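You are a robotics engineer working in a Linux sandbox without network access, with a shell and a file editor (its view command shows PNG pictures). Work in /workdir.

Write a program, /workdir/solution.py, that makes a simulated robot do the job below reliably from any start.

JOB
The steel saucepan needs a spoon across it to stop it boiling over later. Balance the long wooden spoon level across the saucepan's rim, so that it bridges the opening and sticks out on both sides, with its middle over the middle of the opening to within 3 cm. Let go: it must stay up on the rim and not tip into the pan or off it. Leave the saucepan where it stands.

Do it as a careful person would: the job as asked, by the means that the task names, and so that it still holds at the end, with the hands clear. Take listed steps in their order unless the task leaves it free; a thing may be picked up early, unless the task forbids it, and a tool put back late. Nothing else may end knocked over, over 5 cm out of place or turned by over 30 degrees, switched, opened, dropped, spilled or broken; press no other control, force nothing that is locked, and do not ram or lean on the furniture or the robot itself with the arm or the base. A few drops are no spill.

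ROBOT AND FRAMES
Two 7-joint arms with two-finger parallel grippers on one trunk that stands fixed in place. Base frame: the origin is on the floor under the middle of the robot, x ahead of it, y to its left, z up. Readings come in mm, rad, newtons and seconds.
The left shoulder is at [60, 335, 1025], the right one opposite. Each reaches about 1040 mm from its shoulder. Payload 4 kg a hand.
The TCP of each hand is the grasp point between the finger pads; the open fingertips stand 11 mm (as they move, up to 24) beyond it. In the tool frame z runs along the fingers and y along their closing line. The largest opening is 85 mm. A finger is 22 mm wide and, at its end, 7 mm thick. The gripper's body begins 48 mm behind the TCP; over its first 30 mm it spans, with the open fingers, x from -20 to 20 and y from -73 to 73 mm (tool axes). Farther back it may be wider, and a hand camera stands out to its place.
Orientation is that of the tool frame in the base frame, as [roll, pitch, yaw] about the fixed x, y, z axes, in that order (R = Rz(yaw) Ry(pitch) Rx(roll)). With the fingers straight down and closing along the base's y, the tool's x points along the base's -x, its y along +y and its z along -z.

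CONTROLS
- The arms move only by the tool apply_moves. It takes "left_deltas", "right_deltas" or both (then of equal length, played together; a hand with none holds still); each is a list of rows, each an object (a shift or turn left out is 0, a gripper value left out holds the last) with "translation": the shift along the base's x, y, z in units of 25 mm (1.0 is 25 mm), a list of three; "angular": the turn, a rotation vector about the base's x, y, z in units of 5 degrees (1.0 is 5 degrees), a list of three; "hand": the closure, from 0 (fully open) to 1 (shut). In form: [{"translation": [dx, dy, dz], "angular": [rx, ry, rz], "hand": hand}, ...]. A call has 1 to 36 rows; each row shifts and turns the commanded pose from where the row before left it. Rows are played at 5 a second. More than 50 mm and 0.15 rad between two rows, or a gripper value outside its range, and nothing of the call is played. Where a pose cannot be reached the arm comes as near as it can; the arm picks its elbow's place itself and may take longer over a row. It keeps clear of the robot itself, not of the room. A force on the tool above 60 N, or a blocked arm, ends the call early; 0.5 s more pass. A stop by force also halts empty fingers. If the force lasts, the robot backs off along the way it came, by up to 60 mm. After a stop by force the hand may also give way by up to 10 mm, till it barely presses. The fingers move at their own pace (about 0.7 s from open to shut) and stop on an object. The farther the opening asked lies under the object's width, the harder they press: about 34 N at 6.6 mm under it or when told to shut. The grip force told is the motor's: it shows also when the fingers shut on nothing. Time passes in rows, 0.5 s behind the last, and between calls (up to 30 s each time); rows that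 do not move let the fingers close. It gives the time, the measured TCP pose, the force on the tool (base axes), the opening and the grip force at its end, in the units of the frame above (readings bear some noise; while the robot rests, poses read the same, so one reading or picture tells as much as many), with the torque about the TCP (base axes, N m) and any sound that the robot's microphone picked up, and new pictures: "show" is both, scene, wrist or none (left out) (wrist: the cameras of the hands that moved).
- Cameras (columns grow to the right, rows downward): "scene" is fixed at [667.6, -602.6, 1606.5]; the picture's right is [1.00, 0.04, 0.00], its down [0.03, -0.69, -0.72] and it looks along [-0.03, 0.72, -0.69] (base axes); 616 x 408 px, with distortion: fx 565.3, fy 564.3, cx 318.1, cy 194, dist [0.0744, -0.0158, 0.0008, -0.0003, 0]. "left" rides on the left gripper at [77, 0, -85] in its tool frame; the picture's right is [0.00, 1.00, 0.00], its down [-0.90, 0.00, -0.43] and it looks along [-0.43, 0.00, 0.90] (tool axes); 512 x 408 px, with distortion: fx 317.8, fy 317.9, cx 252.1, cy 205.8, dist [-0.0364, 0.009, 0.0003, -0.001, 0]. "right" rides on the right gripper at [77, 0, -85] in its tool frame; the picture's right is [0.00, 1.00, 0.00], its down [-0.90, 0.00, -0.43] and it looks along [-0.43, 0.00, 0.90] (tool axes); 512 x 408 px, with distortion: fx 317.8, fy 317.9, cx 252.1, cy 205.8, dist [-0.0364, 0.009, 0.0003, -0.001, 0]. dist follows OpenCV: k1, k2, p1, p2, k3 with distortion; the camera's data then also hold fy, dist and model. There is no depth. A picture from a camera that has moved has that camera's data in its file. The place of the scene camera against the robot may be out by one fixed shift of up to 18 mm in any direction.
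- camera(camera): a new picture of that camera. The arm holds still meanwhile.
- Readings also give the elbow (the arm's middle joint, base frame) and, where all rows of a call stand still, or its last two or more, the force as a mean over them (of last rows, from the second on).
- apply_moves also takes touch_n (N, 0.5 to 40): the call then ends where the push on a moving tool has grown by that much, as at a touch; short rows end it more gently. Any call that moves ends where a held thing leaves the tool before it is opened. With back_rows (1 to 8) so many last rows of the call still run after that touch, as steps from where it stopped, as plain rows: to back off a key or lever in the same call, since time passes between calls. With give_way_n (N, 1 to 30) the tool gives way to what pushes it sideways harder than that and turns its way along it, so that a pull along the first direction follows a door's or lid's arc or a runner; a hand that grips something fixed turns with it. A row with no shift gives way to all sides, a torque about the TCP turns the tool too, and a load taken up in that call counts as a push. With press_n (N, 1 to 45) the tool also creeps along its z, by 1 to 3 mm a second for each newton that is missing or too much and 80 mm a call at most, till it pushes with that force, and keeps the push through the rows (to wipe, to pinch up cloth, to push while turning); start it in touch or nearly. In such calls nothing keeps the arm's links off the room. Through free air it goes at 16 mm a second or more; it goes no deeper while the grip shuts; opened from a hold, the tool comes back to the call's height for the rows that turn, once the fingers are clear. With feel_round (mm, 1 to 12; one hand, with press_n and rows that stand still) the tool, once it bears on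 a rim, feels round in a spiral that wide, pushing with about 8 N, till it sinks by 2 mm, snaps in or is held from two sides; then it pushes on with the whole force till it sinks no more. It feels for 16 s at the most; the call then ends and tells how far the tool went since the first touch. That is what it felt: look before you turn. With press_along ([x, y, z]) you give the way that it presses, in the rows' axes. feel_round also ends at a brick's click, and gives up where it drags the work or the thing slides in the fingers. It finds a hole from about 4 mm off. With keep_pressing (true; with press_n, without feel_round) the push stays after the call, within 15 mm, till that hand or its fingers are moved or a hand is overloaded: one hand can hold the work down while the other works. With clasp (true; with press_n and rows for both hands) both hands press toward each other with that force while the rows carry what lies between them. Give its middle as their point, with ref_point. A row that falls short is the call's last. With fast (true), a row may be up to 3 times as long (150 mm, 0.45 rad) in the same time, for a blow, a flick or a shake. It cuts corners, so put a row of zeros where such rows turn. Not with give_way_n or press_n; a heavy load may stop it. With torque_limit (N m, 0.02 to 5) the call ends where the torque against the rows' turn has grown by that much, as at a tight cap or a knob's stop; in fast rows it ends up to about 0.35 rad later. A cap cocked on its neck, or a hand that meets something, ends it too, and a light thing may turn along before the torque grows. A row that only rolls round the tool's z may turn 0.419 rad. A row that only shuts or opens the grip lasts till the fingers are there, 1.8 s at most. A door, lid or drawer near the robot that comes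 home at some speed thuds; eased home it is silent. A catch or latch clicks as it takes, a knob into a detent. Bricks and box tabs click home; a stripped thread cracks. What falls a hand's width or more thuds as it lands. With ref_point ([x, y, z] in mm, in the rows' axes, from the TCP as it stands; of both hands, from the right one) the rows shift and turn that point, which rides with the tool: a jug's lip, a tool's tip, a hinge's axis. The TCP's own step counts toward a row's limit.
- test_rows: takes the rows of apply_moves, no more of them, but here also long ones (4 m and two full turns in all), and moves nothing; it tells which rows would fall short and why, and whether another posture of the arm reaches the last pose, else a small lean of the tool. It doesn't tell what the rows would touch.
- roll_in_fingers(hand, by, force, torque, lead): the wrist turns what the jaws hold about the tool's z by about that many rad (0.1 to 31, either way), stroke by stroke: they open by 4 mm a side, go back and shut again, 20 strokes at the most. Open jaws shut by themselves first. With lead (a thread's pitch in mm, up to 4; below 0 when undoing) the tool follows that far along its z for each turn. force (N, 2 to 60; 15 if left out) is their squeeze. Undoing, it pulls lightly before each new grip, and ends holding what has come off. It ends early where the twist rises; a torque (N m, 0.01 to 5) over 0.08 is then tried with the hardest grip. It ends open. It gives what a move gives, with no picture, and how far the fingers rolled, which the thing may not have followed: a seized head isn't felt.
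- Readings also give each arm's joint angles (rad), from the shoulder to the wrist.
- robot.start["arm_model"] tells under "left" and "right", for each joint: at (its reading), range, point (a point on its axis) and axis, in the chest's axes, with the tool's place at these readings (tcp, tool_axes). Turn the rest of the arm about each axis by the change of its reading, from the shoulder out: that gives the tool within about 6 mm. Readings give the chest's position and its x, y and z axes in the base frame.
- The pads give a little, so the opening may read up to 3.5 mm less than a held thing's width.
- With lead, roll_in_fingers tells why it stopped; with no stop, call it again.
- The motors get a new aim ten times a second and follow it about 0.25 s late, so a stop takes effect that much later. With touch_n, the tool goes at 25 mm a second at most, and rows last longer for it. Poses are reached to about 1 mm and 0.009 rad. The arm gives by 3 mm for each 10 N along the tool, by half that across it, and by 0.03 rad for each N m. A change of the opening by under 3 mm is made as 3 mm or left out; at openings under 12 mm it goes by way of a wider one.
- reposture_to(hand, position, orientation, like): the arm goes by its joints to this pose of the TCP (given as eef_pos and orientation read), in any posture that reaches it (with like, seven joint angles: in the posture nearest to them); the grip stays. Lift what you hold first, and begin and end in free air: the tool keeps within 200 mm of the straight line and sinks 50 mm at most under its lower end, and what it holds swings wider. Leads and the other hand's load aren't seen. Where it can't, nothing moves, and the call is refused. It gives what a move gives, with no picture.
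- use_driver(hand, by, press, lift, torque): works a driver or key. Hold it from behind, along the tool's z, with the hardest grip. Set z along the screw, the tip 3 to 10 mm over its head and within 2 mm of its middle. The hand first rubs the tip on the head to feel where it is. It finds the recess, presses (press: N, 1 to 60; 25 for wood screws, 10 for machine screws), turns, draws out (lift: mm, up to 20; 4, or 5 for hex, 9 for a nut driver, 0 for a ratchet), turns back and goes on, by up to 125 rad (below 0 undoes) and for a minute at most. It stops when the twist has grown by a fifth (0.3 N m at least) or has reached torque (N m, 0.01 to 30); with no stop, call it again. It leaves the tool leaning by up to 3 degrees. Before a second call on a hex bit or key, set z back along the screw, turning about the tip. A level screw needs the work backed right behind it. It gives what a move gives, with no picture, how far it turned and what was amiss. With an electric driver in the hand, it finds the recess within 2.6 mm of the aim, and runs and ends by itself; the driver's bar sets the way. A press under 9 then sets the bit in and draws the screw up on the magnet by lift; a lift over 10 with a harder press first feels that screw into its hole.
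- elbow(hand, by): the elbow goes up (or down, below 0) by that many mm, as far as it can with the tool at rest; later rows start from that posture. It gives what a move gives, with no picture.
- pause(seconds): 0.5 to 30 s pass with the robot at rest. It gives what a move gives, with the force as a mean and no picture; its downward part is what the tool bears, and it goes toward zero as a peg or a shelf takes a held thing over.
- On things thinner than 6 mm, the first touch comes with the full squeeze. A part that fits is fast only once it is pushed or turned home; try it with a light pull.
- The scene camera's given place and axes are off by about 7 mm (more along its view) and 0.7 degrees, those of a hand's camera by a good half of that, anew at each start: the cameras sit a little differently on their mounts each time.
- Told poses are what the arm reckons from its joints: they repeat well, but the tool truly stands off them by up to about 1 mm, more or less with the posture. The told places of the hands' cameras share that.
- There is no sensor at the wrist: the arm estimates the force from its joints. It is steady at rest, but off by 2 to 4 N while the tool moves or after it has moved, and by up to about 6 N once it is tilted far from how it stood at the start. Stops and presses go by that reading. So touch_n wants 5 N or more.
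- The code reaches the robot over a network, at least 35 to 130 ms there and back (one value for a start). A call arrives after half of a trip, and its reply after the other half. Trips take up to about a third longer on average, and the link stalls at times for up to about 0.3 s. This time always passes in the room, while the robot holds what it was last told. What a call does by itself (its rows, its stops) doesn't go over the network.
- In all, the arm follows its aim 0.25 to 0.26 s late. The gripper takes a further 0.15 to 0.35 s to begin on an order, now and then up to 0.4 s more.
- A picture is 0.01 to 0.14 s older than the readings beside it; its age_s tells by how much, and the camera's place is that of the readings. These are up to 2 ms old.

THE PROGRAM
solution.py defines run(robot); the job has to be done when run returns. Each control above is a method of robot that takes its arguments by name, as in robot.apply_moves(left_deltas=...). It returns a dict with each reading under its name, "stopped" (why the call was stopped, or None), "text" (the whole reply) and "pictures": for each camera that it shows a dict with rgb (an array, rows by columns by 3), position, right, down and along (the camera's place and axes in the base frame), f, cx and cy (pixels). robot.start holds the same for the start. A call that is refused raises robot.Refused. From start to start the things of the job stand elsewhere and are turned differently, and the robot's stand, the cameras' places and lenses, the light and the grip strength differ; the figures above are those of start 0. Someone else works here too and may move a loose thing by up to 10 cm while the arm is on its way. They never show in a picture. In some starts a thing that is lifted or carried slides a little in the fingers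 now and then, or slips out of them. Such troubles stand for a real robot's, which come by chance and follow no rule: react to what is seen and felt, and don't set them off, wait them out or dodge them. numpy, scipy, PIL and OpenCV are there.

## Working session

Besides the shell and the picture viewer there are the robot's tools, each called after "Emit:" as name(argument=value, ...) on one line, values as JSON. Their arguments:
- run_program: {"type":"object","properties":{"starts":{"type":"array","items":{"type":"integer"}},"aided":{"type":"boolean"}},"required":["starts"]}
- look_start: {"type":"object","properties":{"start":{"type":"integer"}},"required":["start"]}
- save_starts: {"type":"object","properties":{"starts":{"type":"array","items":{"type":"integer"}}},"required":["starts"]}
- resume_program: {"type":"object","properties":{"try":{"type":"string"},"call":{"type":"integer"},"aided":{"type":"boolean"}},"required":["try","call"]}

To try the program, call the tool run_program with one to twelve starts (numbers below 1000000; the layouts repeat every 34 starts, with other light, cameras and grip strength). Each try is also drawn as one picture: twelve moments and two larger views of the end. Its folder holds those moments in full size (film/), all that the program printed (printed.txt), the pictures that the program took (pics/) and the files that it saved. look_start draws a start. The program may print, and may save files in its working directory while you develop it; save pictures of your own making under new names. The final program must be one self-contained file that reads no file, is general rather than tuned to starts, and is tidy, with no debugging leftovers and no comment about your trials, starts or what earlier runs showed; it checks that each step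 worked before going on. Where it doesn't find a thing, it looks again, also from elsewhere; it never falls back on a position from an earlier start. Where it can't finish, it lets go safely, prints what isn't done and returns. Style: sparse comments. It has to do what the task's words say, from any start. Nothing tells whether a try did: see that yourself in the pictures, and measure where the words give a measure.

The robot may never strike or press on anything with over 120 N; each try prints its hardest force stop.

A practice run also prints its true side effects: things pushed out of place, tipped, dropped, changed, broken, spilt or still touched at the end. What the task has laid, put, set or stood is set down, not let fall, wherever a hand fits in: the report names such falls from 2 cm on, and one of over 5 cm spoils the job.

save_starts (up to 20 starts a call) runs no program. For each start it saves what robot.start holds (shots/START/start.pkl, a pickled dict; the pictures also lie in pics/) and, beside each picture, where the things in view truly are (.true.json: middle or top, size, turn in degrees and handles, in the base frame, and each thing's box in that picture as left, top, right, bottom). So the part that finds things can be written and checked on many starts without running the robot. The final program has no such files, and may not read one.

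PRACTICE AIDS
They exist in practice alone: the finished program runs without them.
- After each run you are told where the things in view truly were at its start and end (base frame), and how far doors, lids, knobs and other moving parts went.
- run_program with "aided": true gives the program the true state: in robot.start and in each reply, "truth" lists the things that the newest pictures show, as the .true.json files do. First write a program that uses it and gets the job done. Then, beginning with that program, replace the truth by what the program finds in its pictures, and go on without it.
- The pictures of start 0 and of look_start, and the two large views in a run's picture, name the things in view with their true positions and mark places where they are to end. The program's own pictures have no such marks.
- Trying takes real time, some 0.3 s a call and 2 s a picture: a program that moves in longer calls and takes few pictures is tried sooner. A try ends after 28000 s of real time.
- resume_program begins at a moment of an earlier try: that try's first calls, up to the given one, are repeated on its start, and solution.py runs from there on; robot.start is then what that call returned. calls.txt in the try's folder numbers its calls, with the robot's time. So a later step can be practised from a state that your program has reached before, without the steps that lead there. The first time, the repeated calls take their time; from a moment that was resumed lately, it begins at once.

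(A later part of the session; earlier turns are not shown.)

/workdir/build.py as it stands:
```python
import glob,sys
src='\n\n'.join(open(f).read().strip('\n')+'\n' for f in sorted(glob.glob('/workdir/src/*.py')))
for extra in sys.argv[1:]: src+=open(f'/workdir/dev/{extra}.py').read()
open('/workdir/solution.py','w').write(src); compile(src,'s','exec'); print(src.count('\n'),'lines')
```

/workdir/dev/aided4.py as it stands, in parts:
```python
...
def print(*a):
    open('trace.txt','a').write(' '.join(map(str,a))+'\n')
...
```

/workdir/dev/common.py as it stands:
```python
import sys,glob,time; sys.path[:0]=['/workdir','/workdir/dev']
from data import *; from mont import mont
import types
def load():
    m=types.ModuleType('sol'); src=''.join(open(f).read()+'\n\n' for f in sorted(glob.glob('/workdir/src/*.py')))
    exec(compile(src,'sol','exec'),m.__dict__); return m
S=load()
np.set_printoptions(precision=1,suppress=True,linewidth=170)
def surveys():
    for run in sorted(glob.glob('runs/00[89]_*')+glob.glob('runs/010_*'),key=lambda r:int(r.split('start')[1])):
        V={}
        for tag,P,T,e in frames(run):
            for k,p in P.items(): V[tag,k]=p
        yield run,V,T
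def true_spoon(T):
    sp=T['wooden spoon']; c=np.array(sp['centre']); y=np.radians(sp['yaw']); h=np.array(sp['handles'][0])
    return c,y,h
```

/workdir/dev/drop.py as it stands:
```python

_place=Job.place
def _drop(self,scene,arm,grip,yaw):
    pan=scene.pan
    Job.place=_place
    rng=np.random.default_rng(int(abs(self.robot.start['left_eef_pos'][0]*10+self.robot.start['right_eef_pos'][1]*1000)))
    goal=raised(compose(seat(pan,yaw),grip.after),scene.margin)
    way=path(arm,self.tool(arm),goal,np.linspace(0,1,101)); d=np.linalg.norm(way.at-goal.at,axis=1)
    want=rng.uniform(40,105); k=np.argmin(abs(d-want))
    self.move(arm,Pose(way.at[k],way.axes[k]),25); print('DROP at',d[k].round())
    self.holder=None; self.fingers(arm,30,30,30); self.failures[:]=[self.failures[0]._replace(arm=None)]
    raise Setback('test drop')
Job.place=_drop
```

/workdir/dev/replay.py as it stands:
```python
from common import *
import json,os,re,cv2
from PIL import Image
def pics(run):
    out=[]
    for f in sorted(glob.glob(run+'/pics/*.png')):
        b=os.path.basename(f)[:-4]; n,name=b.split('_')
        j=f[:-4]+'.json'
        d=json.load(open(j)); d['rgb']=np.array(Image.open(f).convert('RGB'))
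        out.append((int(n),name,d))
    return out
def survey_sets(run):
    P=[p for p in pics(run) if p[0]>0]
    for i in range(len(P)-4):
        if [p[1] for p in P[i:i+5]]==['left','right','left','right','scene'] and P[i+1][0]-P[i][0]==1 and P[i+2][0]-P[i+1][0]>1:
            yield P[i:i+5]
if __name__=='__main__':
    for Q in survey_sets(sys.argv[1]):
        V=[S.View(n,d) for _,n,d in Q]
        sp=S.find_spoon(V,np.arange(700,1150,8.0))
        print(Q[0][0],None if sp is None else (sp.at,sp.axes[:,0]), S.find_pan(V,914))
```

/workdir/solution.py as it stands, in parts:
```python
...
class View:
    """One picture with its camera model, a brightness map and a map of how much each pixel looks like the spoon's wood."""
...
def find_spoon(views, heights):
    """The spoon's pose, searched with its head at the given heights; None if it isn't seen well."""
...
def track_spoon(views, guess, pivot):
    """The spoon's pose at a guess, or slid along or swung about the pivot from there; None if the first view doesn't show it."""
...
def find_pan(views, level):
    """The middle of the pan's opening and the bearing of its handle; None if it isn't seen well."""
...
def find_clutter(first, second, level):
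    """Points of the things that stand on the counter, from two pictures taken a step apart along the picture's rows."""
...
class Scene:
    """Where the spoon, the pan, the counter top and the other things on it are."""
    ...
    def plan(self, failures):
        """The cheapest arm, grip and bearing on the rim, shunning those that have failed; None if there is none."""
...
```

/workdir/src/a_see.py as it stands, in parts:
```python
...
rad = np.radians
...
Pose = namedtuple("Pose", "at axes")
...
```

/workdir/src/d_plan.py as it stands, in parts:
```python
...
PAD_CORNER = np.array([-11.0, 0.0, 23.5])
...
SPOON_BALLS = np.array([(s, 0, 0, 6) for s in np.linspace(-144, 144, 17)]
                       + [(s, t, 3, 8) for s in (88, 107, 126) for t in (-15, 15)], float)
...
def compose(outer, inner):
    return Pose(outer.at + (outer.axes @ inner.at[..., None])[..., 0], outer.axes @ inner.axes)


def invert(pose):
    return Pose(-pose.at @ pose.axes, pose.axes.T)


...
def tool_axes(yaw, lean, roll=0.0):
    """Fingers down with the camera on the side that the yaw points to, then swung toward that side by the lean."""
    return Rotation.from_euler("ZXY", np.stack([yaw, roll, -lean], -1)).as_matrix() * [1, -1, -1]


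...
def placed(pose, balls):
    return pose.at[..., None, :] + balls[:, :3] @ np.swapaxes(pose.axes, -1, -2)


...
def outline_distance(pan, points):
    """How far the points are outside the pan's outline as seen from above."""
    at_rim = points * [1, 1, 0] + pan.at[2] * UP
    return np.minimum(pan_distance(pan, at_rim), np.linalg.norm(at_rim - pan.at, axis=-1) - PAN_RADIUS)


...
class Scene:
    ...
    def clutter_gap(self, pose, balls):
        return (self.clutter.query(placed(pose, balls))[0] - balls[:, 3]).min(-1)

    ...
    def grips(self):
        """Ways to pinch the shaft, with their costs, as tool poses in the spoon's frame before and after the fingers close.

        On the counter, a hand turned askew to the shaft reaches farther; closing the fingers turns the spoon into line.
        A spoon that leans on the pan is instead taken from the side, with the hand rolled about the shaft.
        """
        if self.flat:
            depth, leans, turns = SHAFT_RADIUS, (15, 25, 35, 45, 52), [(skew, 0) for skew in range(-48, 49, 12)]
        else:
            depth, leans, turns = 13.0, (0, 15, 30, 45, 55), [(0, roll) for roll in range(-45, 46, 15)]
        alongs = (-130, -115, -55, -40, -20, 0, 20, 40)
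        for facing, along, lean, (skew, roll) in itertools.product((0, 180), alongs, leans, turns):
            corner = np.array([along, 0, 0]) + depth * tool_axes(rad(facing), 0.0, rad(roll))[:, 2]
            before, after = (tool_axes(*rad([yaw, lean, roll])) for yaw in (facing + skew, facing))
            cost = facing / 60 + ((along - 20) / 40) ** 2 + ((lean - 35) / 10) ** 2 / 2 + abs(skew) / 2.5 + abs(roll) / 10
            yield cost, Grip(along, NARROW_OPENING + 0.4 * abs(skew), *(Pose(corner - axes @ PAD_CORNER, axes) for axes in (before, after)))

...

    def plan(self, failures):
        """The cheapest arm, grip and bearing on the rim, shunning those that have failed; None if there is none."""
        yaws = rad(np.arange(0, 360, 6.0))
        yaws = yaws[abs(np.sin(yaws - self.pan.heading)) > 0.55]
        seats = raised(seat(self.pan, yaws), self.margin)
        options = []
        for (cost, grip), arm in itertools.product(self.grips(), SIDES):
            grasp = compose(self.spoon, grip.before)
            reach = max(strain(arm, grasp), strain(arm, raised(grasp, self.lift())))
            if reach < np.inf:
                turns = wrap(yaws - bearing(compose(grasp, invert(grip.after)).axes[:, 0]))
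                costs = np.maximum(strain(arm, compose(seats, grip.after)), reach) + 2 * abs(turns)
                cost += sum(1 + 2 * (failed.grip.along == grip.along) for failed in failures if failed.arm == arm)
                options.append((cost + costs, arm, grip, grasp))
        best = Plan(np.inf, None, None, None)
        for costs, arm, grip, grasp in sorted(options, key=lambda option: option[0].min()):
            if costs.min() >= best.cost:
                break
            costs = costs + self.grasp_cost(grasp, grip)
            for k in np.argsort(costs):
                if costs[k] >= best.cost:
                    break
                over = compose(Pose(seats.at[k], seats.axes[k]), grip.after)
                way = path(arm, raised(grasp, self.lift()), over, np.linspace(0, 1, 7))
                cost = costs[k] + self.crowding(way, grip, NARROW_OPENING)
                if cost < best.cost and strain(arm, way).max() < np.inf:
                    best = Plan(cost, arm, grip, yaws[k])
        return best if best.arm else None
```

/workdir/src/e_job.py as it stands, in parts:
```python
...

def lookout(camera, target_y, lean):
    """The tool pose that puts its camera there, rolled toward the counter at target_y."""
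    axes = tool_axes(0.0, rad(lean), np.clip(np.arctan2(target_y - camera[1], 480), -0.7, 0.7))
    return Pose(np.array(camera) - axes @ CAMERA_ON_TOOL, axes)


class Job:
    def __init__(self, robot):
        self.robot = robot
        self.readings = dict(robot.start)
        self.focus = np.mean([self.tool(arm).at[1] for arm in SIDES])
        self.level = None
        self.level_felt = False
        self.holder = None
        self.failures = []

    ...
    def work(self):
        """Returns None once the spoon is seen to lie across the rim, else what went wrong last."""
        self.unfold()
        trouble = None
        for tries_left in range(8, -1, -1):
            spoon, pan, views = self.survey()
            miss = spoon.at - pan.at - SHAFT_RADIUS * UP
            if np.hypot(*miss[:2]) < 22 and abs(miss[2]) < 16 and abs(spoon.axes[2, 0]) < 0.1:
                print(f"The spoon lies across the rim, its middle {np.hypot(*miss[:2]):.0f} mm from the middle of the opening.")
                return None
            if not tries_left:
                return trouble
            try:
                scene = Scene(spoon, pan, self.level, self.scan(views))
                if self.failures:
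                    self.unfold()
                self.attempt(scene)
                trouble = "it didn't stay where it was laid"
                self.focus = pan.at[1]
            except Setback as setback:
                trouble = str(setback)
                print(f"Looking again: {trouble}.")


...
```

Emit:
run_program(starts=[3001,3002,3003,3004,3005,3006,3007,3008,3009,3010,3011,3012])

```text
start 3001: the program ran to its end; ended at 133 s after 110 calls; force stops 0; side effects: none; picture: runs/020_start3001/film.png
truly, at the start (base frame, mm): wooden spoon middle [611.0, 9.0, 923.0], turned -90.0 degrees; saucepan middle [721.0, -320.0, 963.0], turned -16.0 degrees
truly, at the end (base frame, mm): wooden spoon middle [639.0, -291.0, 1014.0], turned -96.0 degrees; saucepan middle [721.0, -320.0, 963.0], turned -16.0 degrees; cereal bowl middle [702.0, -550.0, 948.0], turned 180.0 degrees
truly, parts that move: towel drawer slides from 0 (shut) to 400 (open) mm: 0 at the start, 0 to 0 on the way, 0 at the end; spray bottle trigger turns from 0 (shut) to 20 (open) degrees: -0 at the start, -0 to -0 on the way, -0 at the end
Looking again: the spoon slipped out of the fingers.
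The spoon lies across the rim, its middle 6 mm from the middle of the opening.

start 3002: the program ran to its end; ended at 96 s after 85 calls; force stops 0; side effects: none; picture: runs/020_start3002/film.png
truly, at the start (base frame, mm): wooden spoon middle [561.0, 11.0, 922.0], turned -90.0 degrees; saucepan middle [797.0, -200.0, 963.0], turned 0.0 degrees; cereal bowl middle [654.0, -500.0, 948.0], turned 180.0 degrees
truly, at the end (base frame, mm): wooden spoon middle [716.0, -195.0, 1014.0], turned -102.0 degrees; saucepan middle [797.0, -200.0, 963.0], turned 0.0 degrees; cereal bowl middle [654.0, -500.0, 948.0], turned 180.0 degrees
truly, parts that move: towel drawer slides from 0 (shut) to 400 (open) mm: 0 at the start, 0 to 0 on the way, 0 at the end; spray bottle trigger turns from 0 (shut) to 20 (open) degrees: -0 at the start, -0 to -0 on the way, -0 at the end
Looking again: the spoon isn't where it was seen.
The spoon lies across the rim, its middle 7 mm from the middle of the opening.

start 3003: the program ran to its end; ended at 71 s after 59 calls; force stops 0; side effects: none; picture: runs/020_start3003/film.png
truly, at the start (base frame, mm): wooden spoon middle [559.0, -20.0, 923.0], turned -90.0 degrees; saucepan middle [771.0, -250.0, 963.0], turned 0.0 degrees; cereal bowl middle [628.0, -550.0, 948.0], turned 180.0 degrees
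truly, at the end (base frame, mm): wooden spoon middle [681.0, -243.0, 1014.0], turned -54.0 degrees; saucepan middle [771.0, -250.0, 963.0], turned 0.0 degrees; cereal bowl middle [628.0, -550.0, 948.0], turned 180.0 degrees
truly, parts that move: towel drawer slides from 0 (shut) to 400 (open) mm: 0 at the start, 0 to 0 on the way, 0 at the end; spray bottle trigger turns from 0 (shut) to 20 (open) degrees: -0 at the start, -0 to -0 on the way, -0 at the end
The spoon lies across the rim, its middle 10 mm from the middle of the opening.

start 3004: the program ran to its end; ended at 101 s after 84 calls; force stops 0; side effects: none; picture: runs/020_start3004/film.png
truly, at the start (base frame, mm): wooden spoon middle [750.0, 75.0, 922.0], turned -45.0 degrees; saucepan middle [742.0, 283.0, 963.0], turned 135.0 degrees
truly, at the end (base frame, mm): wooden spoon middle [798.0, 230.0, 1014.0], turned -5.0 degrees; saucepan middle [742.0, 283.0, 963.0], turned 135.0 degrees; spray bottle trigger middle [894.0, 501.0, 1139.0], turned to -0.0 degrees (shut 0.0, open 20.0); tap spout middle [542.0, 847.0, 1186.0], turned to 0.0 degrees (shut 0.0, open 60.0); dish soap middle [805.0, 593.0, 1026.0], turned -45.0 degrees
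truly, parts that move: spray bottle trigger turns from 0 (shut) to 20 (open) degrees: -0 at the start, -0 to -0 on the way, -0 at the end; towel drawer slides from 0 (shut) to 400 (open) mm: 0 at the start, 0 to 0 on the way, 0 at the end; tap spout turns from 0 (shut) to 60 (open) degrees: 0 at the start, 0 to 0 on the way, 0 at the end
Looking again: the spoon isn't where it was seen.
The spoon lies across the rim, its middle 3 mm from the middle of the opening.

start 3005: the program ran to its end; ended at 74 s after 60 calls; force stops 0; side effects: none; picture: runs/020_start3005/film.png
truly, at the start (base frame, mm): wooden spoon middle [515.0, 97.0, 922.0], turned -90.0 degrees; saucepan middle [743.0, -200.0, 963.0], turned 0.0 degrees
truly, at the end (base frame, mm): wooden spoon middle [660.0, -190.0, 1014.0], turned -78.0 degrees; saucepan middle [743.0, -200.0, 963.0], turned 0.0 degrees; cereal bowl middle [600.0, -500.0, 948.0], turned 180.0 degrees; spray bottle trigger middle [919.0, -28.0, 1139.0], turned to -0.0 degrees (shut 0.0, open 20.0)
truly, parts that move: towel drawer slides from 0 (shut) to 400 (open) mm: 0 at the start, 0 to 0 on the way, 0 at the end; spray bottle trigger turns from 0 (shut) to 20 (open) degrees: -0 at the start, -0 to -0 on the way, -0 at the end
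The spoon lies across the rim, its middle 11 mm from the middle of the opening.

start 3006: the program ran to its end; ended at 121 s after 93 calls; force stops 0; side effects: none; picture: runs/020_start3006/film.png
truly, at the start (base frame, mm): wooden spoon middle [570.0, 44.0, 922.0], turned -90.0 degrees; saucepan middle [843.0, -220.0, 963.0], turned 0.0 degrees
truly, at the end (base frame, mm): wooden spoon middle [761.0, -214.0, 1014.0], turned -114.0 degrees; saucepan middle [843.0, -220.0, 963.0], turned 0.0 degrees; cereal bowl middle [700.0, -520.0, 948.0], turned 180.0 degrees
truly, parts that move: tap spout turns from 0 (shut) to 60 (open) degrees: 0 at the start, 0 to 0 on the way, 0 at the end; towel drawer slides from 0 (shut) to 400 (open) mm: 0 at the start, 0 to 0 on the way, 0 at the end; spray bottle trigger turns from 0 (shut) to 20 (open) degrees: -0 at the start, -0 to -0 on the way, -0 at the end
Looking again: the spoon slipped out of the fingers.
The spoon lies across the rim, its middle 4 mm from the middle of the opening.

start 3007: the program ran to its end; ended at 76 s after 61 calls; force stops 0; side effects: none; picture: runs/020_start3007/film.png
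truly, at the start (base frame, mm): wooden spoon middle [818.0, 16.0, 922.0], turned -90.0 degrees; saucepan middle [692.0, -266.0, 963.0], turned -175.0 degrees
truly, at the end (base frame, mm): wooden spoon middle [768.0, -255.0, 1014.0], turned -54.0 degrees; saucepan middle [692.0, -266.0, 963.0], turned -175.0 degrees
truly, parts that move: spray bottle trigger turns from 0 (shut) to 20 (open) degrees: -0 at the start, -0 to -0 on the way, -0 at the end; towel drawer slides from 0 (shut) to 400 (open) mm: 0 at the start, 0 to 0 on the way, 0 at the end; tap lever turns from 0 (shut) to 40 (open) degrees: -0 at the start, -0 to -0 on the way, -0 at the end
The spoon lies across the rim, its middle 12 mm from the middle of the opening.

start 3008: the program ran to its end; ended at 72 s after 60 calls; force stops 0; side effects: none; picture: runs/020_start3008/film.png
truly, at the start (base frame, mm): wooden spoon middle [579.0, -79.0, 922.0], turned -90.0 degrees; saucepan middle [843.0, -294.0, 963.0], turned 0.0 degrees
truly, at the end (base frame, mm): wooden spoon middle [758.0, -290.0, 1014.0], turned -120.0 degrees; saucepan middle [843.0, -294.0, 963.0], turned 0.0 degrees
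truly, parts that move: towel drawer slides from 0 (shut) to 400 (open) mm: 0 at the start, 0 to 0 on the way, 0 at the end; spray bottle trigger turns from 0 (shut) to 20 (open) degrees: -0 at the start, -0 to -0 on the way, -0 at the end
The spoon lies across the rim, its middle 2 mm from the middle of the opening.

start 3009: the program ran to its end; ended at 107 s after 85 calls; force stops 0; side effects: none; picture: runs/020_start3009/film.png
truly, at the start (base frame, mm): wooden spoon middle [578.0, -4.0, 922.0], turned -90.0 degrees; saucepan middle [697.0, -321.0, 963.0], turned 0.0 degrees
truly, at the end (base frame, mm): wooden spoon middle [616.0, -322.0, 1014.0], turned -95.0 degrees; saucepan middle [697.0, -321.0, 963.0], turned 0.0 degrees; cereal bowl middle [700.0, -524.0, 948.0], turned -180.0 degrees
truly, parts that move: towel drawer slides from 0 (shut) to 400 (open) mm: 0 at the start, 0 to 0 on the way, 0 at the end
Looking again: the spoon isn't where it was seen.
The spoon lies across the rim, its middle 4 mm from the middle of the opening.

start 3010: the program ran to its end; ended at 109 s after 93 calls; force stops 0; side effects: none; picture: runs/020_start3010/film.png
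truly, at the start (base frame, mm): wooden spoon middle [565.0, -25.0, 922.0], turned -90.0 degrees; saucepan middle [811.0, -200.0, 963.0], turned 0.0 degrees
truly, at the end (base frame, mm): wooden spoon middle [726.0, -195.0, 1014.0], turned -54.0 degrees; saucepan middle [811.0, -200.0, 963.0], turned 0.0 degrees; cereal bowl middle [668.0, -500.0, 948.0], turned 180.0 degrees
truly, parts that move: towel drawer slides from 0 (shut) to 400 (open) mm: 0 at the start, 0 to 0 on the way, 0 at the end; spray bottle trigger turns from 0 (shut) to 20 (open) degrees: -0 at the start, -0 to -0 on the way, -0 at the end
Looking again: the spoon slipped out of the fingers.
The spoon lies across the rim, its middle 4 mm from the middle of the opening.

start 3011: the program ran to its end; ended at 109 s after 91 calls; force stops 0; side effects: none; picture: runs/020_start3011/film.png
truly, at the start (base frame, mm): wooden spoon middle [530.0, 122.0, 922.0], turned -90.0 degrees; saucepan middle [676.0, -227.0, 963.0], turned -83.0 degrees
truly, at the end (base frame, mm): wooden spoon middle [656.0, -139.0, 1014.0], turned -48.0 degrees; saucepan middle [676.0, -227.0, 963.0], turned -83.0 degrees; cereal bowl middle [606.0, -500.0, 948.0], turned 180.0 degrees; spray bottle trigger middle [924.0, -28.0, 1139.0], turned to -0.0 degrees (shut 0.0, open 20.0)
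truly, parts that move: spray bottle trigger turns from 0 (shut) to 20 (open) degrees: -0 at the start, -0 to -0 on the way, -0 at the end; towel drawer slides from 0 (shut) to 400 (open) mm: 0 at the start, 0 to 0 on the way, 0 at the end
Looking again: the spoon isn't where it was seen.
The spoon lies across the rim, its middle 10 mm from the middle of the opening.

start 3012: the program ran to its end; ended at 97 s after 84 calls; force stops 0; side effects: none; picture: runs/020_start3012/film.png
truly, at the start (base frame, mm): wooden spoon middle [526.0, -288.0, 922.0], turned -90.0 degrees; saucepan middle [726.0, -213.0, 963.0], turned 77.0 degrees; cereal bowl middle [700.0, -604.0, 948.0], turned 180.0 degrees
truly, at the end (base frame, mm): wooden spoon middle [707.0, -291.0, 1014.0], turned -138.0 degrees; saucepan middle [726.0, -213.0, 963.0], turned 77.0 degrees
truly, parts that move: towel drawer slides from 0 (shut) to 400 (open) mm: 0 at the start, 0 to 0 on the way, 0 at the end
Looking again: the spoon isn't where it was seen.
The spoon lies across the rim, its middle 2 mm from the middle of the opening.
```

Emit:
run_program(starts=[3013,3014,3015,3016,3017,3018,3019,3020,3021,3022,3023,3024])

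```text
start 3013: the program ran to its end; ended at 103 s after 84 calls; force stops 0; side effects: none; picture: runs/021_start3013/film.png
truly, at the start (base frame, mm): wooden spoon middle [510.0, -30.0, 922.0], turned -90.0 degrees; saucepan middle [605.0, -328.0, 963.0], turned 8.0 degrees
truly, at the end (base frame, mm): wooden spoon middle [521.0, -329.0, 1014.0], turned -79.0 degrees; saucepan middle [605.0, -328.0, 963.0], turned 8.0 degrees; cereal bowl middle [581.0, -550.0, 948.0], turned 180.0 degrees; spray bottle trigger middle [900.0, -78.0, 1139.0], turned to -0.0 degrees (shut 0.0, open 20.0)
truly, parts that move: spray bottle trigger turns from 0 (shut) to 20 (open) degrees: -0 at the start, -0 to -0 on the way, -0 at the end; towel drawer slides from 0 (shut) to 400 (open) mm: 0 at the start, 0 to 0 on the way, 0 at the end
Looking again: the spoon isn't where it was seen.
The spoon lies across the rim, its middle 11 mm from the middle of the opening.

start 3014: the program ran to its end; ended at 110 s after 94 calls; force stops 0; side effects: none; picture: runs/021_start3014/film.png
truly, at the start (base frame, mm): wooden spoon middle [789.0, -5.0, 923.0], turned -90.0 degrees; saucepan middle [843.0, -285.0, 963.0], turned 0.0 degrees
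truly, at the end (base frame, mm): wooden spoon middle [757.0, -283.0, 1014.0], turned -54.0 degrees; saucepan middle [843.0, -285.0, 963.0], turned 0.0 degrees
truly, parts that move: spray bottle trigger turns from 0 (shut) to 20 (open) degrees: -0 at the start, -0 to -0 on the way, -0 at the end; towel drawer slides from 0 (shut) to 400 (open) mm: 0 at the start, 0 to 0 on the way, 0 at the end; tap lever turns from 0 (shut) to 40 (open) degrees: -0 at the start, -0 to -0 on the way, -0 at the end; tap spout turns from 0 (shut) to 60 (open) degrees: 0 at the start, 0 to 0 on the way, 0 at the end
Looking again: the spoon slipped out of the fingers.
The spoon lies across the rim, its middle 6 mm from the middle of the opening.

start 3015: the program ran to its end; ended at 72 s after 60 calls; force stops 0; side effects: none; picture: runs/021_start3015/film.png
truly, at the start (base frame, mm): wooden spoon middle [668.0, 52.0, 923.0], turned -90.0 degrees; saucepan middle [724.0, -287.0, 963.0], turned 1.0 degrees; cereal bowl middle [619.0, -500.0, 948.0], turned -180.0 degrees
truly, at the end (base frame, mm): wooden spoon middle [636.0, -284.0, 1014.0], turned -66.0 degrees; saucepan middle [724.0, -287.0, 963.0], turned 1.0 degrees; cereal bowl middle [619.0, -500.0, 948.0], turned -180.0 degrees; spray bottle trigger middle [937.0, -28.0, 1139.0], turned to -0.0 degrees (shut 0.0, open 20.0)
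truly, parts that move: spray bottle trigger turns from 0 (shut) to 20 (open) degrees: -0 at the start, -0 to -0 on the way, -0 at the end; towel drawer slides from 0 (shut) to 400 (open) mm: 0 at the start, 0 to 0 on the way, 0 at the end
The spoon lies across the rim, its middle 6 mm from the middle of the opening.

start 3016: the program ran to its end; ended at 76 s after 59 calls; force stops 0; side effects: none; picture: runs/021_start3016/film.png
truly, at the start (base frame, mm): wooden spoon middle [561.0, 56.0, 923.0], turned -90.0 degrees; saucepan middle [705.0, -200.0, 963.0], turned 0.0 degrees
truly, at the end (base frame, mm): wooden spoon middle [615.0, -193.0, 1014.0], turned -66.0 degrees; saucepan middle [705.0, -200.0, 963.0], turned 0.0 degrees; spray bottle trigger middle [881.0, -28.0, 1139.0], turned to -0.0 degrees (shut 0.0, open 20.0); cereal bowl middle [562.0, -500.0, 948.0], turned 180.0 degrees
truly, parts that move: spray bottle trigger turns from 0 (shut) to 20 (open) degrees: -0 at the start, -0 to -0 on the way, -0 at the end; towel drawer slides from 0 (shut) to 400 (open) mm: 0 at the start, 0 to 0 on the way, 0 at the end
The spoon lies across the rim, its middle 11 mm from the middle of the opening.

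start 3017: the program ran to its end; ended at 70 s after 59 calls; force stops 0; side effects: none; picture: runs/021_start3017/film.png
truly, at the start (base frame, mm): wooden spoon middle [661.0, -18.0, 922.0], turned -90.0 degrees; saucepan middle [872.0, -150.0, 963.0], turned 0.0 degrees
truly, at the end (base frame, mm): wooden spoon middle [783.0, -142.0, 1014.0], turned -48.0 degrees; saucepan middle [872.0, -150.0, 963.0], turned 0.0 degrees; cereal bowl middle [729.0, -450.0, 948.0], turned 180.0 degrees
truly, parts that move: towel drawer slides from 0 (shut) to 400 (open) mm: 0 at the start, 0 to 0 on the way, 0 at the end; spray bottle trigger turns from 0 (shut) to 20 (open) degrees: -0 at the start, -0 to -0 on the way, -0 at the end
The spoon lies across the rim, its middle 9 mm from the middle of the opening.

start 3018: the program ran to its end; ended at 100 s after 84 calls; force stops 0; side effects: none; picture: runs/021_start3018/film.png
truly, at the start (base frame, mm): wooden spoon middle [546.0, -20.0, 922.0], turned -90.0 degrees; saucepan middle [739.0, -200.0, 963.0], turned 0.0 degrees; cereal bowl middle [596.0, -500.0, 948.0], turned -180.0 degrees
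truly, at the end (base frame, mm): wooden spoon middle [653.0, -196.0, 1014.0], turned -73.0 degrees; saucepan middle [739.0, -200.0, 963.0], turned 0.0 degrees; cereal bowl middle [596.0, -500.0, 948.0], turned -180.0 degrees; spray bottle trigger middle [915.0, -28.0, 1139.0], turned to -0.0 degrees (shut 0.0, open 20.0)
truly, parts that move: spray bottle trigger turns from 0 (shut) to 20 (open) degrees: -0 at the start, -0 to -0 on the way, -0 at the end; towel drawer slides from 0 (shut) to 400 (open) mm: 0 at the start, 0 to 0 on the way, 0 at the end
Looking again: the spoon isn't where it was seen.
The spoon lies across the rim, its middle 2 mm from the middle of the opening.

start 3019: the program ran to its end; ended at 74 s after 59 calls; force stops 0; side effects: none; picture: runs/021_start3019/film.png
truly, at the start (base frame, mm): wooden spoon middle [668.0, -174.0, 922.0], turned -90.0 degrees; saucepan middle [893.0, -235.0, 963.0], turned 0.0 degrees; cereal bowl middle [750.0, -535.0, 948.0], turned -180.0 degrees
truly, at the end (base frame, mm): wooden spoon middle [803.0, -229.0, 1014.0], turned -48.0 degrees; saucepan middle [893.0, -235.0, 963.0], turned 0.0 degrees
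truly, parts that move: towel drawer slides from 0 (shut) to 400 (open) mm: 0 at the start, 0 to 0 on the way, 0 at the end
The spoon lies across the rim, its middle 6 mm from the middle of the opening.

start 3020: the program ran to its end; ended at 107 s after 92 calls; force stops 0; side effects: none; picture: runs/021_start3020/film.png
truly, at the start (base frame, mm): wooden spoon middle [510.0, -128.0, 922.0], turned -90.0 degrees; saucepan middle [728.0, -83.0, 963.0], turned 71.0 degrees
truly, at the end (base frame, mm): wooden spoon middle [695.0, -159.0, 1014.0], turned -48.0 degrees; saucepan middle [728.0, -83.0, 963.0], turned 71.0 degrees
truly, parts that move: towel drawer slides from 0 (shut) to 400 (open) mm: 0 at the start, 0 to 0 on the way, 0 at the end
Looking again: the spoon slipped out of the fingers.
The spoon lies across the rim, its middle 2 mm from the middle of the opening.

start 3021: the program ran to its end; ended at 73 s after 60 calls; force stops 0; side effects: none; picture: runs/021_start3021/film.png
truly, at the start (base frame, mm): wooden spoon middle [587.0, 22.0, 922.0], turned -90.0 degrees; saucepan middle [826.0, -227.0, 963.0], turned -86.0 degrees
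truly, at the end (base frame, mm): wooden spoon middle [811.0, -140.0, 1014.0], turned -48.0 degrees; saucepan middle [826.0, -227.0, 963.0], turned -86.0 degrees; cereal bowl middle [702.0, -500.0, 948.0], turned -180.0 degrees
truly, parts that move: towel drawer slides from 0 (shut) to 400 (open) mm: 0 at the start, 0 to 0 on the way, 0 at the end; spray bottle trigger turns from 0 (shut) to 20 (open) degrees: -0 at the start, -0 to -0 on the way, -0 at the end
The spoon lies across the rim, its middle 8 mm from the middle of the opening.

start 3022: the program ran to its end; ended at 108 s after 92 calls; force stops 0; side effects: none; picture: runs/021_start3022/film.png
truly, at the start (base frame, mm): wooden spoon middle [628.0, 103.0, 923.0], turned -90.0 degrees; saucepan middle [696.0, -150.0, 963.0], turned 0.0 degrees; cereal bowl middle [553.0, -450.0, 948.0], turned 180.0 degrees
truly, at the end (base frame, mm): wooden spoon middle [612.0, -144.0, 1014.0], turned -89.0 degrees; saucepan middle [696.0, -150.0, 963.0], turned 0.0 degrees; spray bottle trigger middle [872.0, 22.0, 1139.0], turned to -0.0 degrees (shut 0.0, open 20.0); cereal bowl middle [553.0, -450.0, 948.0], turned 180.0 degrees; spray bottle middle [853.0, -10.0, 1049.0], turned -120.0 degrees
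truly, parts that move: spray bottle trigger turns from 0 (shut) to 20 (open) degrees: -0 at the start, -0 to -0 on the way, -0 at the end; towel drawer slides from 0 (shut) to 400 (open) mm: 0 at the start, 0 to 0 on the way, 0 at the end
Looking again: the spoon slipped out of the fingers.
The spoon lies across the rim, its middle 5 mm from the middle of the opening.

start 3023: the program ran to its end; ended at 130 s after 111 calls; force stops 0; side effects: none; picture: runs/021_start3023/film.png
truly, at the start (base frame, mm): wooden spoon middle [510.0, 119.0, 922.0], turned -90.0 degrees; saucepan middle [682.0, -109.0, 963.0], turned 91.0 degrees; cereal bowl middle [552.0, -450.0, 948.0], turned 180.0 degrees
truly, at the end (base frame, mm): wooden spoon middle [684.0, -191.0, 1014.0], turned -54.0 degrees; saucepan middle [682.0, -109.0, 963.0], turned 91.0 degrees; spray bottle trigger middle [871.0, 22.0, 1139.0], turned to -0.0 degrees (shut 0.0, open 20.0); cereal bowl middle [552.0, -450.0, 948.0], turned 180.0 degrees
truly, parts that move: spray bottle trigger turns from 0 (shut) to 20 (open) degrees: -0 at the start, -0 to -0 on the way, -0 at the end; towel drawer slides from 0 (shut) to 400 (open) mm: 0 at the start, 0 to 0 on the way, 0 at the end
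Looking again: the spoon isn't where it was seen.
Looking again: the spoon slipped out of the fingers.
Looking again: the spoon slipped out of the fingers.
The spoon lies across the rim, its middle 4 mm from the middle of the opening.

start 3024: the program ran to its end; ended at 71 s after 60 calls; force stops 0; side effects: none; picture: runs/021_start3024/film.png
truly, at the start (base frame, mm): wooden spoon middle [570.0, -96.0, 922.0], turned -90.0 degrees; saucepan middle [843.0, -230.0, 963.0], turned 0.0 degrees
truly, at the end (base frame, mm): wooden spoon middle [754.0, -223.0, 1014.0], turned -54.0 degrees; saucepan middle [843.0, -230.0, 963.0], turned 0.0 degrees; cereal bowl middle [700.0, -530.0, 948.0], turned 180.0 degrees
truly, parts that move: towel drawer slides from 0 (shut) to 400 (open) mm: 0 at the start, 0 to 0 on the way, 0 at the end
The spoon lies across the rim, its middle 3 mm from the middle of the opening.
```

```bash
cd /workdir && cp solution.py dev/solution_60ok.py && awk 'length>125 {print FILENAME": "FNR": "$0}' src/*.py; cat > dev/t_edge.py <<'E'
from replay import *
Q=next(survey_sets('runs/019_start126'))
V=[S.View(n,d) for _,n,d in Q]
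sp=S.find_spoon(V,np.arange(700,1150,8.0)); pan=S.find_pan(V,914)
sc=S.Scene(sp,pan,914,np.zeros((0,3))); print('empty clutter',sc.plan([])[:2])
for val in (0,128,255):
    B=[S.View(n,{**d,'rgb':np.full_like(d['rgb'],val)}) for _,n,d in Q]
    d=dict(Q[0][2]); d['rgb']=np.full_like(d['rgb'],val); d['position']=np.array(d['position'])-75*np.array(d['right'])
    print(val,S.find_spoon(B,np.arange(700,1150,8.0)),S.find_pan(B,914),S.track_spoon(B,sp,0),S.find_clutter(B[0],S.View('left',d),914).shape)
print('no step',S.find_clutter(V[0],V[0],914).shape)
rng=np.random.default_rng(0)
B=[S.View(n,{**d,'rgb':rng.integers(0,255,d['rgb'].shape).astype(np.uint8)}) for _,n,d in Q]
print('noise',S.find_spoon(B,np.arange(700,1150,8.0)),S.find_pan(B,914))
W=[S.View(n,{**d,'rgb':np.full_like(d['rgb'],(190,135,90))}) for _,n,d in Q]
print('all wood',S.find_spoon(W,np.arange(700,1150,8.0)),S.find_pan(W,914))
E
python dev/t_edge.py
```

```text
src/a_see.py: 95:     """Points and outward normals of the spoon's outline as seen from the eye, and the part (0 shaft, 1 head, 2 tail) of each."""
src/a_see.py: 182:     body = [(s, 0, 0) for s in np.linspace(-142, 50, 8)] + [(107 + s, t, 4) for s, t in ((-28, 0), (32, 0), (0, 17), (0, -17))]
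src/a_see.py: 183:     beside = [(s, t, 0) for s in (-120, -40, 40) for t in (-22, 22)] + [(107, -38, 4), (107, 38, 4), (165, 0, 4), (-165, 0, 0)]
src/a_see.py: 202:     """The spoon's pose at a guess, or slid along or swung about the pivot from there; None if the first view doesn't show it."""
src/b_pan.py: 47:         rows, columns = (np.clip(np.rint(part), 0, size - 1).astype(int) for part, size in zip((spots.real, spots.imag), x.shape))
src/b_pan.py: 49:         votes = votes + np.sqrt(np.prod([np.maximum(side.max(2).mean(1), 0) for side in np.array_split(lengthwise, 2, 2)], 0))
src/d_plan.py: 116:         clutter = clutter[(outline_distance(pan, clutter) > 32) & (cKDTree(placed(spoon, SPOON_BALLS)).query(clutter)[0] > 35)]
src/d_plan.py: 118:         columns = [(x, y, z) for x, y, top in clutter for z in np.arange(level + 285 if top > level + 110 else top, level, -15)]
src/d_plan.py: 144:         """A cost for how near the hand comes to the pan, and hand and spoon to other things; infinite if they would touch."""
src/d_plan.py: 147:         gap = min(np.min(self.clutter_gap(tool, balls)), np.min(self.clutter_gap(compose(tool, invert(grip.after)), SPOON_BALLS)))
src/d_plan.py: 165:             yield cost, Grip(along, NARROW_OPENING + 0.4 * abs(skew), *(Pose(corner - axes @ PAD_CORNER, axes) for axes in (before, after)))
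src/e_job.py: 139:         if spoon is None or np.linalg.norm((placed(spoon, SPOON_BALLS) - placed(scene.spoon, SPOON_BALLS))[:, :2], axis=1).max() > 15:
src/e_job.py: 175:         """Raise the spoon above the rim, after taking it toward the pan low over the counter for as long as there is room."""
src/e_job.py: 255:                 print(f"The spoon lies across the rim, its middle {np.hypot(*miss[:2]):.0f} mm from the middle of the opening.")
empty clutter (np.float64(1.7171512188276286), 'left')
0 None None None (0, 3)
128 None None None (0, 3)
255 None None None (0, 3)
no step (0, 3)
noise None None
all wood None None
```

View /workdir/runs/021_start3023/film.png

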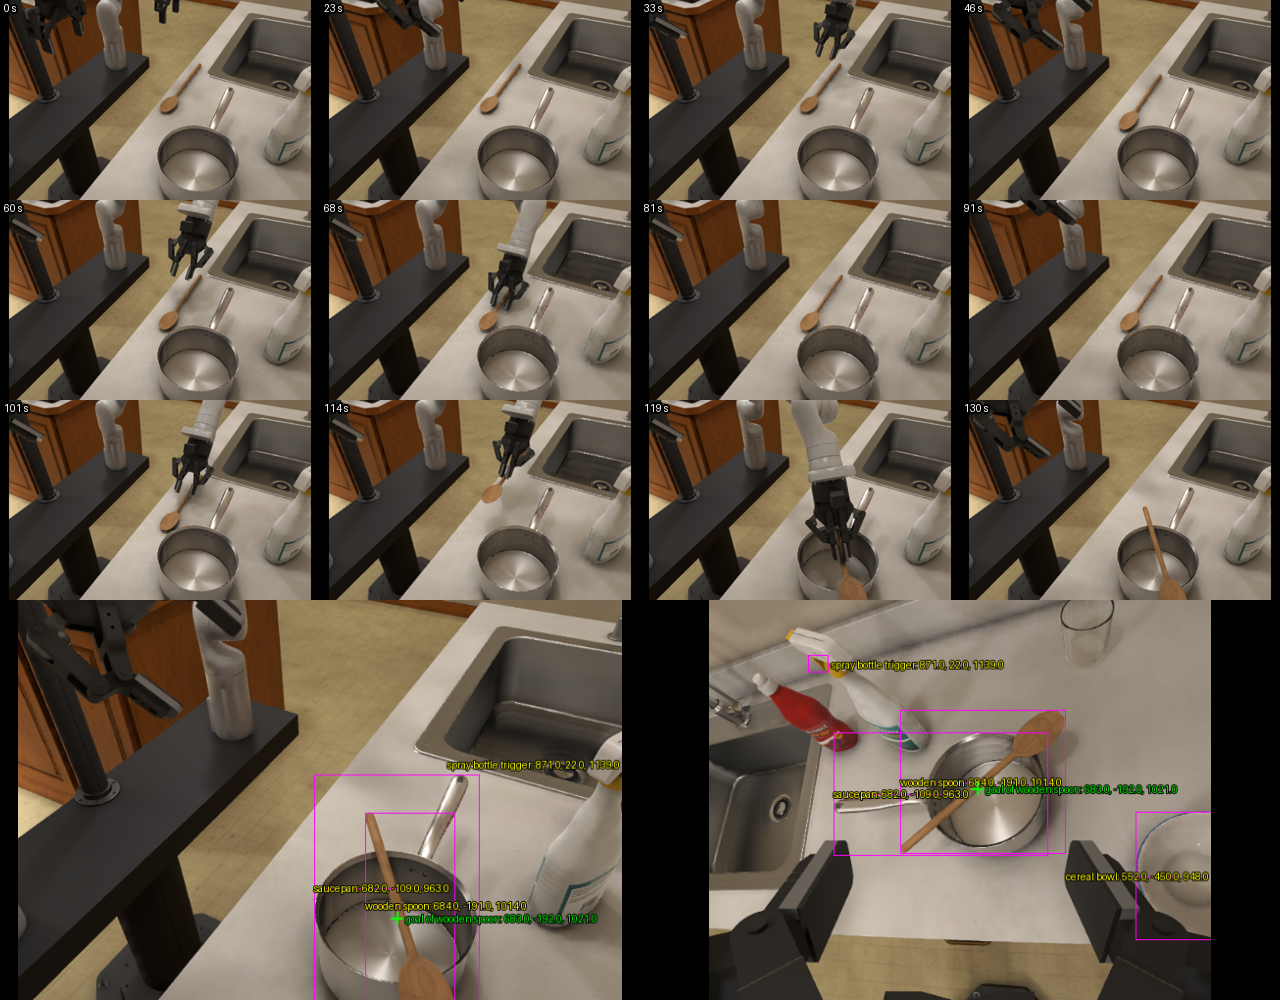

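```bash
cd /workdir && python - <<'E'
def edit(p,pairs):
    s=open(p).read()
    for a,b in pairs:
        assert a in s,(p,a)
        s=s.replace(a,b)
    open(p,'w').write(s)
edit('src/a_see.py',[
('''"""Points and outward normals of the spoon's outline as seen from the eye, and the part (0 shaft, 1 head, 2 tail) of each."""''',
 '''"""Points, outward normals and parts (0 shaft, 1 head, 2 tail) of the spoon's outline as seen from the eye."""'''),
('''    body = [(s, 0, 0) for s in np.linspace(-142, 50, 8)] + [(107 + s, t, 4) for s, t in ((-28, 0), (32, 0), (0, 17), (0, -17))]
    beside = [(s, t, 0) for s in (-120, -40, 40) for t in (-22, 22)] + [(107, -38, 4), (107, 38, 4), (165, 0, 4), (-165, 0, 0)]
''','''    body = [(s, 0, 0) for s in np.linspace(-142, 50, 8)] + [(79, 0, 4), (139, 0, 4), (107, 17, 4), (107, -17, 4)]
    beside = [(s, t, 0) for s in (-120, -40, 40) for t in (-22, 22)]
    beside += [(107, -38, 4), (107, 38, 4), (165, 0, 4), (-165, 0, 0)]
'''),
('''"""The spoon's pose at a guess, or slid along or swung about the pivot from there; None if the first view doesn't show it."""''',
 '''"""The spoon's pose at a guess, or slid or swung about the pivot from there; None if the first view doesn't show it."""'''),
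])
edit('src/b_pan.py',[
('''        rows, columns = (np.clip(np.rint(part), 0, size - 1).astype(int) for part, size in zip((spots.real, spots.imag), x.shape))
''','''        rows = np.clip(np.rint(spots.real), 0, x.shape[0] - 1).astype(int)
        columns = np.clip(np.rint(spots.imag), 0, x.shape[1] - 1).astype(int)
'''),
('''        votes = votes + np.sqrt(np.prod([np.maximum(side.max(2).mean(1), 0) for side in np.array_split(lengthwise, 2, 2)], 0))
''','''        one, other = (np.maximum(side.max(2).mean(1), 0) for side in np.array_split(lengthwise, 2, 2))
        votes = votes + np.sqrt(one * other)
'''),
])
edit('src/d_plan.py',[
('''        clutter = clutter[(outline_distance(pan, clutter) > 32) & (cKDTree(placed(spoon, SPOON_BALLS)).query(clutter)[0] > 35)]
''','''        from_spoon = cKDTree(placed(spoon, SPOON_BALLS)).query(clutter)[0]
        clutter = clutter[(outline_distance(pan, clutter) > 32) & (from_spoon > 35)]
'''),
('''        columns = [(x, y, z) for x, y, top in clutter for z in np.arange(level + 285 if top > level + 110 else top, level, -15)]
''','''        columns = [(x, y, z) for x, y, top in clutter
                   for z in np.arange(level + 285 if top > level + 110 else top, level, -15)]
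'''),
('''"""A cost for how near the hand comes to the pan, and hand and spoon to other things; infinite if they would touch."""''',
 '''"""A cost for how near the hand comes to the pan, and hand and spoon to other things; infinite at a touch."""'''),
('''        gap = min(np.min(self.clutter_gap(tool, balls)), np.min(self.clutter_gap(compose(tool, invert(grip.after)), SPOON_BALLS)))
''','''        gap = np.min([self.clutter_gap(tool, balls), self.clutter_gap(compose(tool, invert(grip.after)), SPOON_BALLS)])
'''),
('''            before, after = (tool_axes(*rad([yaw, lean, roll])) for yaw in (facing + skew, facing))
''','''            turned = (tool_axes(*rad([yaw, lean, roll])) for yaw in (facing + skew, facing))
            before, after = (Pose(corner - axes @ PAD_CORNER, axes) for axes in turned)
'''),
('''*(Pose(corner - axes @ PAD_CORNER, axes) for axes in (before, after)))''','''before, after)'''),
('def plan(self, failures):','def plan(self, tried):'),
('for failed in failures if','for failed in tried if'),
])
edit('src/e_job.py',[
('self.failures','self.tried'),
('''        if spoon is None or np.linalg.norm((placed(spoon, SPOON_BALLS) - placed(scene.spoon, SPOON_BALLS))[:, :2], axis=1).max() > 15:
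''','''        if spoon is None or displacement(scene.spoon, spoon) > 15:
'''),
('''def lookout(camera''','''def displacement(before, after):
    """How far any part of the spoon has moved, as seen from above."""
    return np.linalg.norm((placed(after, SPOON_BALLS) - placed(before, SPOON_BALLS))[:, :2], axis=1).max()


def lookout(camera'''),
('''"""Raise the spoon above the rim, after taking it toward the pan low over the counter for as long as there is room."""''',
 '''"""Take the spoon toward the pan low over the counter for as long as there is room, then raise it above the rim."""'''),
('''            if np.hypot(*miss[:2]) < 22 and abs(miss[2]) < 16 and abs(spoon.axes[2, 0]) < 0.1:
                print(f"The spoon lies across the rim, its middle {np.hypot(*miss[:2]):.0f} mm from the middle of the opening.")
''','''            aside = np.hypot(*miss[:2])
            if aside < 22 and abs(miss[2]) < 16 and abs(spoon.axes[2, 0]) < 0.1:
                print(f"The spoon lies across the rim, its middle {aside:.0f} mm from the middle of the opening.")
'''),
])
E
sed -i 's/self.failures/self.tried/g' dev/drop.py
python build.py; awk 'length>125' solution.py | wc -l
cat > dev/t_same.py <<'E'
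from replay import *
O=types.ModuleType('old'); exec(open('dev/solution_60ok.py').read(),O.__dict__)
for run in ['runs/019_start126','runs/018_start114','runs/021_start3014']:
    Q=next(survey_sets(run)); out=[]
    for M in (O,S):
        V=[M.View(n,d) for _,n,d in Q]
        sp=M.find_spoon(V,np.arange(700,1150,8.0)); pan=M.find_pan(V,914)
        P=pics(run); k=[p[0] for p in P].index(Q[-1][0])
        cl=M.find_clutter(V[2],M.View(P[k+1][1],P[k+1][2]),914)
        pl=M.Scene(sp,pan,914,cl).plan([])
        out.append(np.r_[sp.at,sp.axes.ravel(),pan.at,pan.heading,len(cl),pl.cost,pl.yaw,pl.grip.before.at,pl.grip.after.axes.ravel()])
    print(run,abs(out[0]-out[1]).max())
E
python dev/t_same.py
```

```text
786 lines
0
runs/019_start126 0.0
runs/018_start114 0.0
runs/021_start3014 0.0
```

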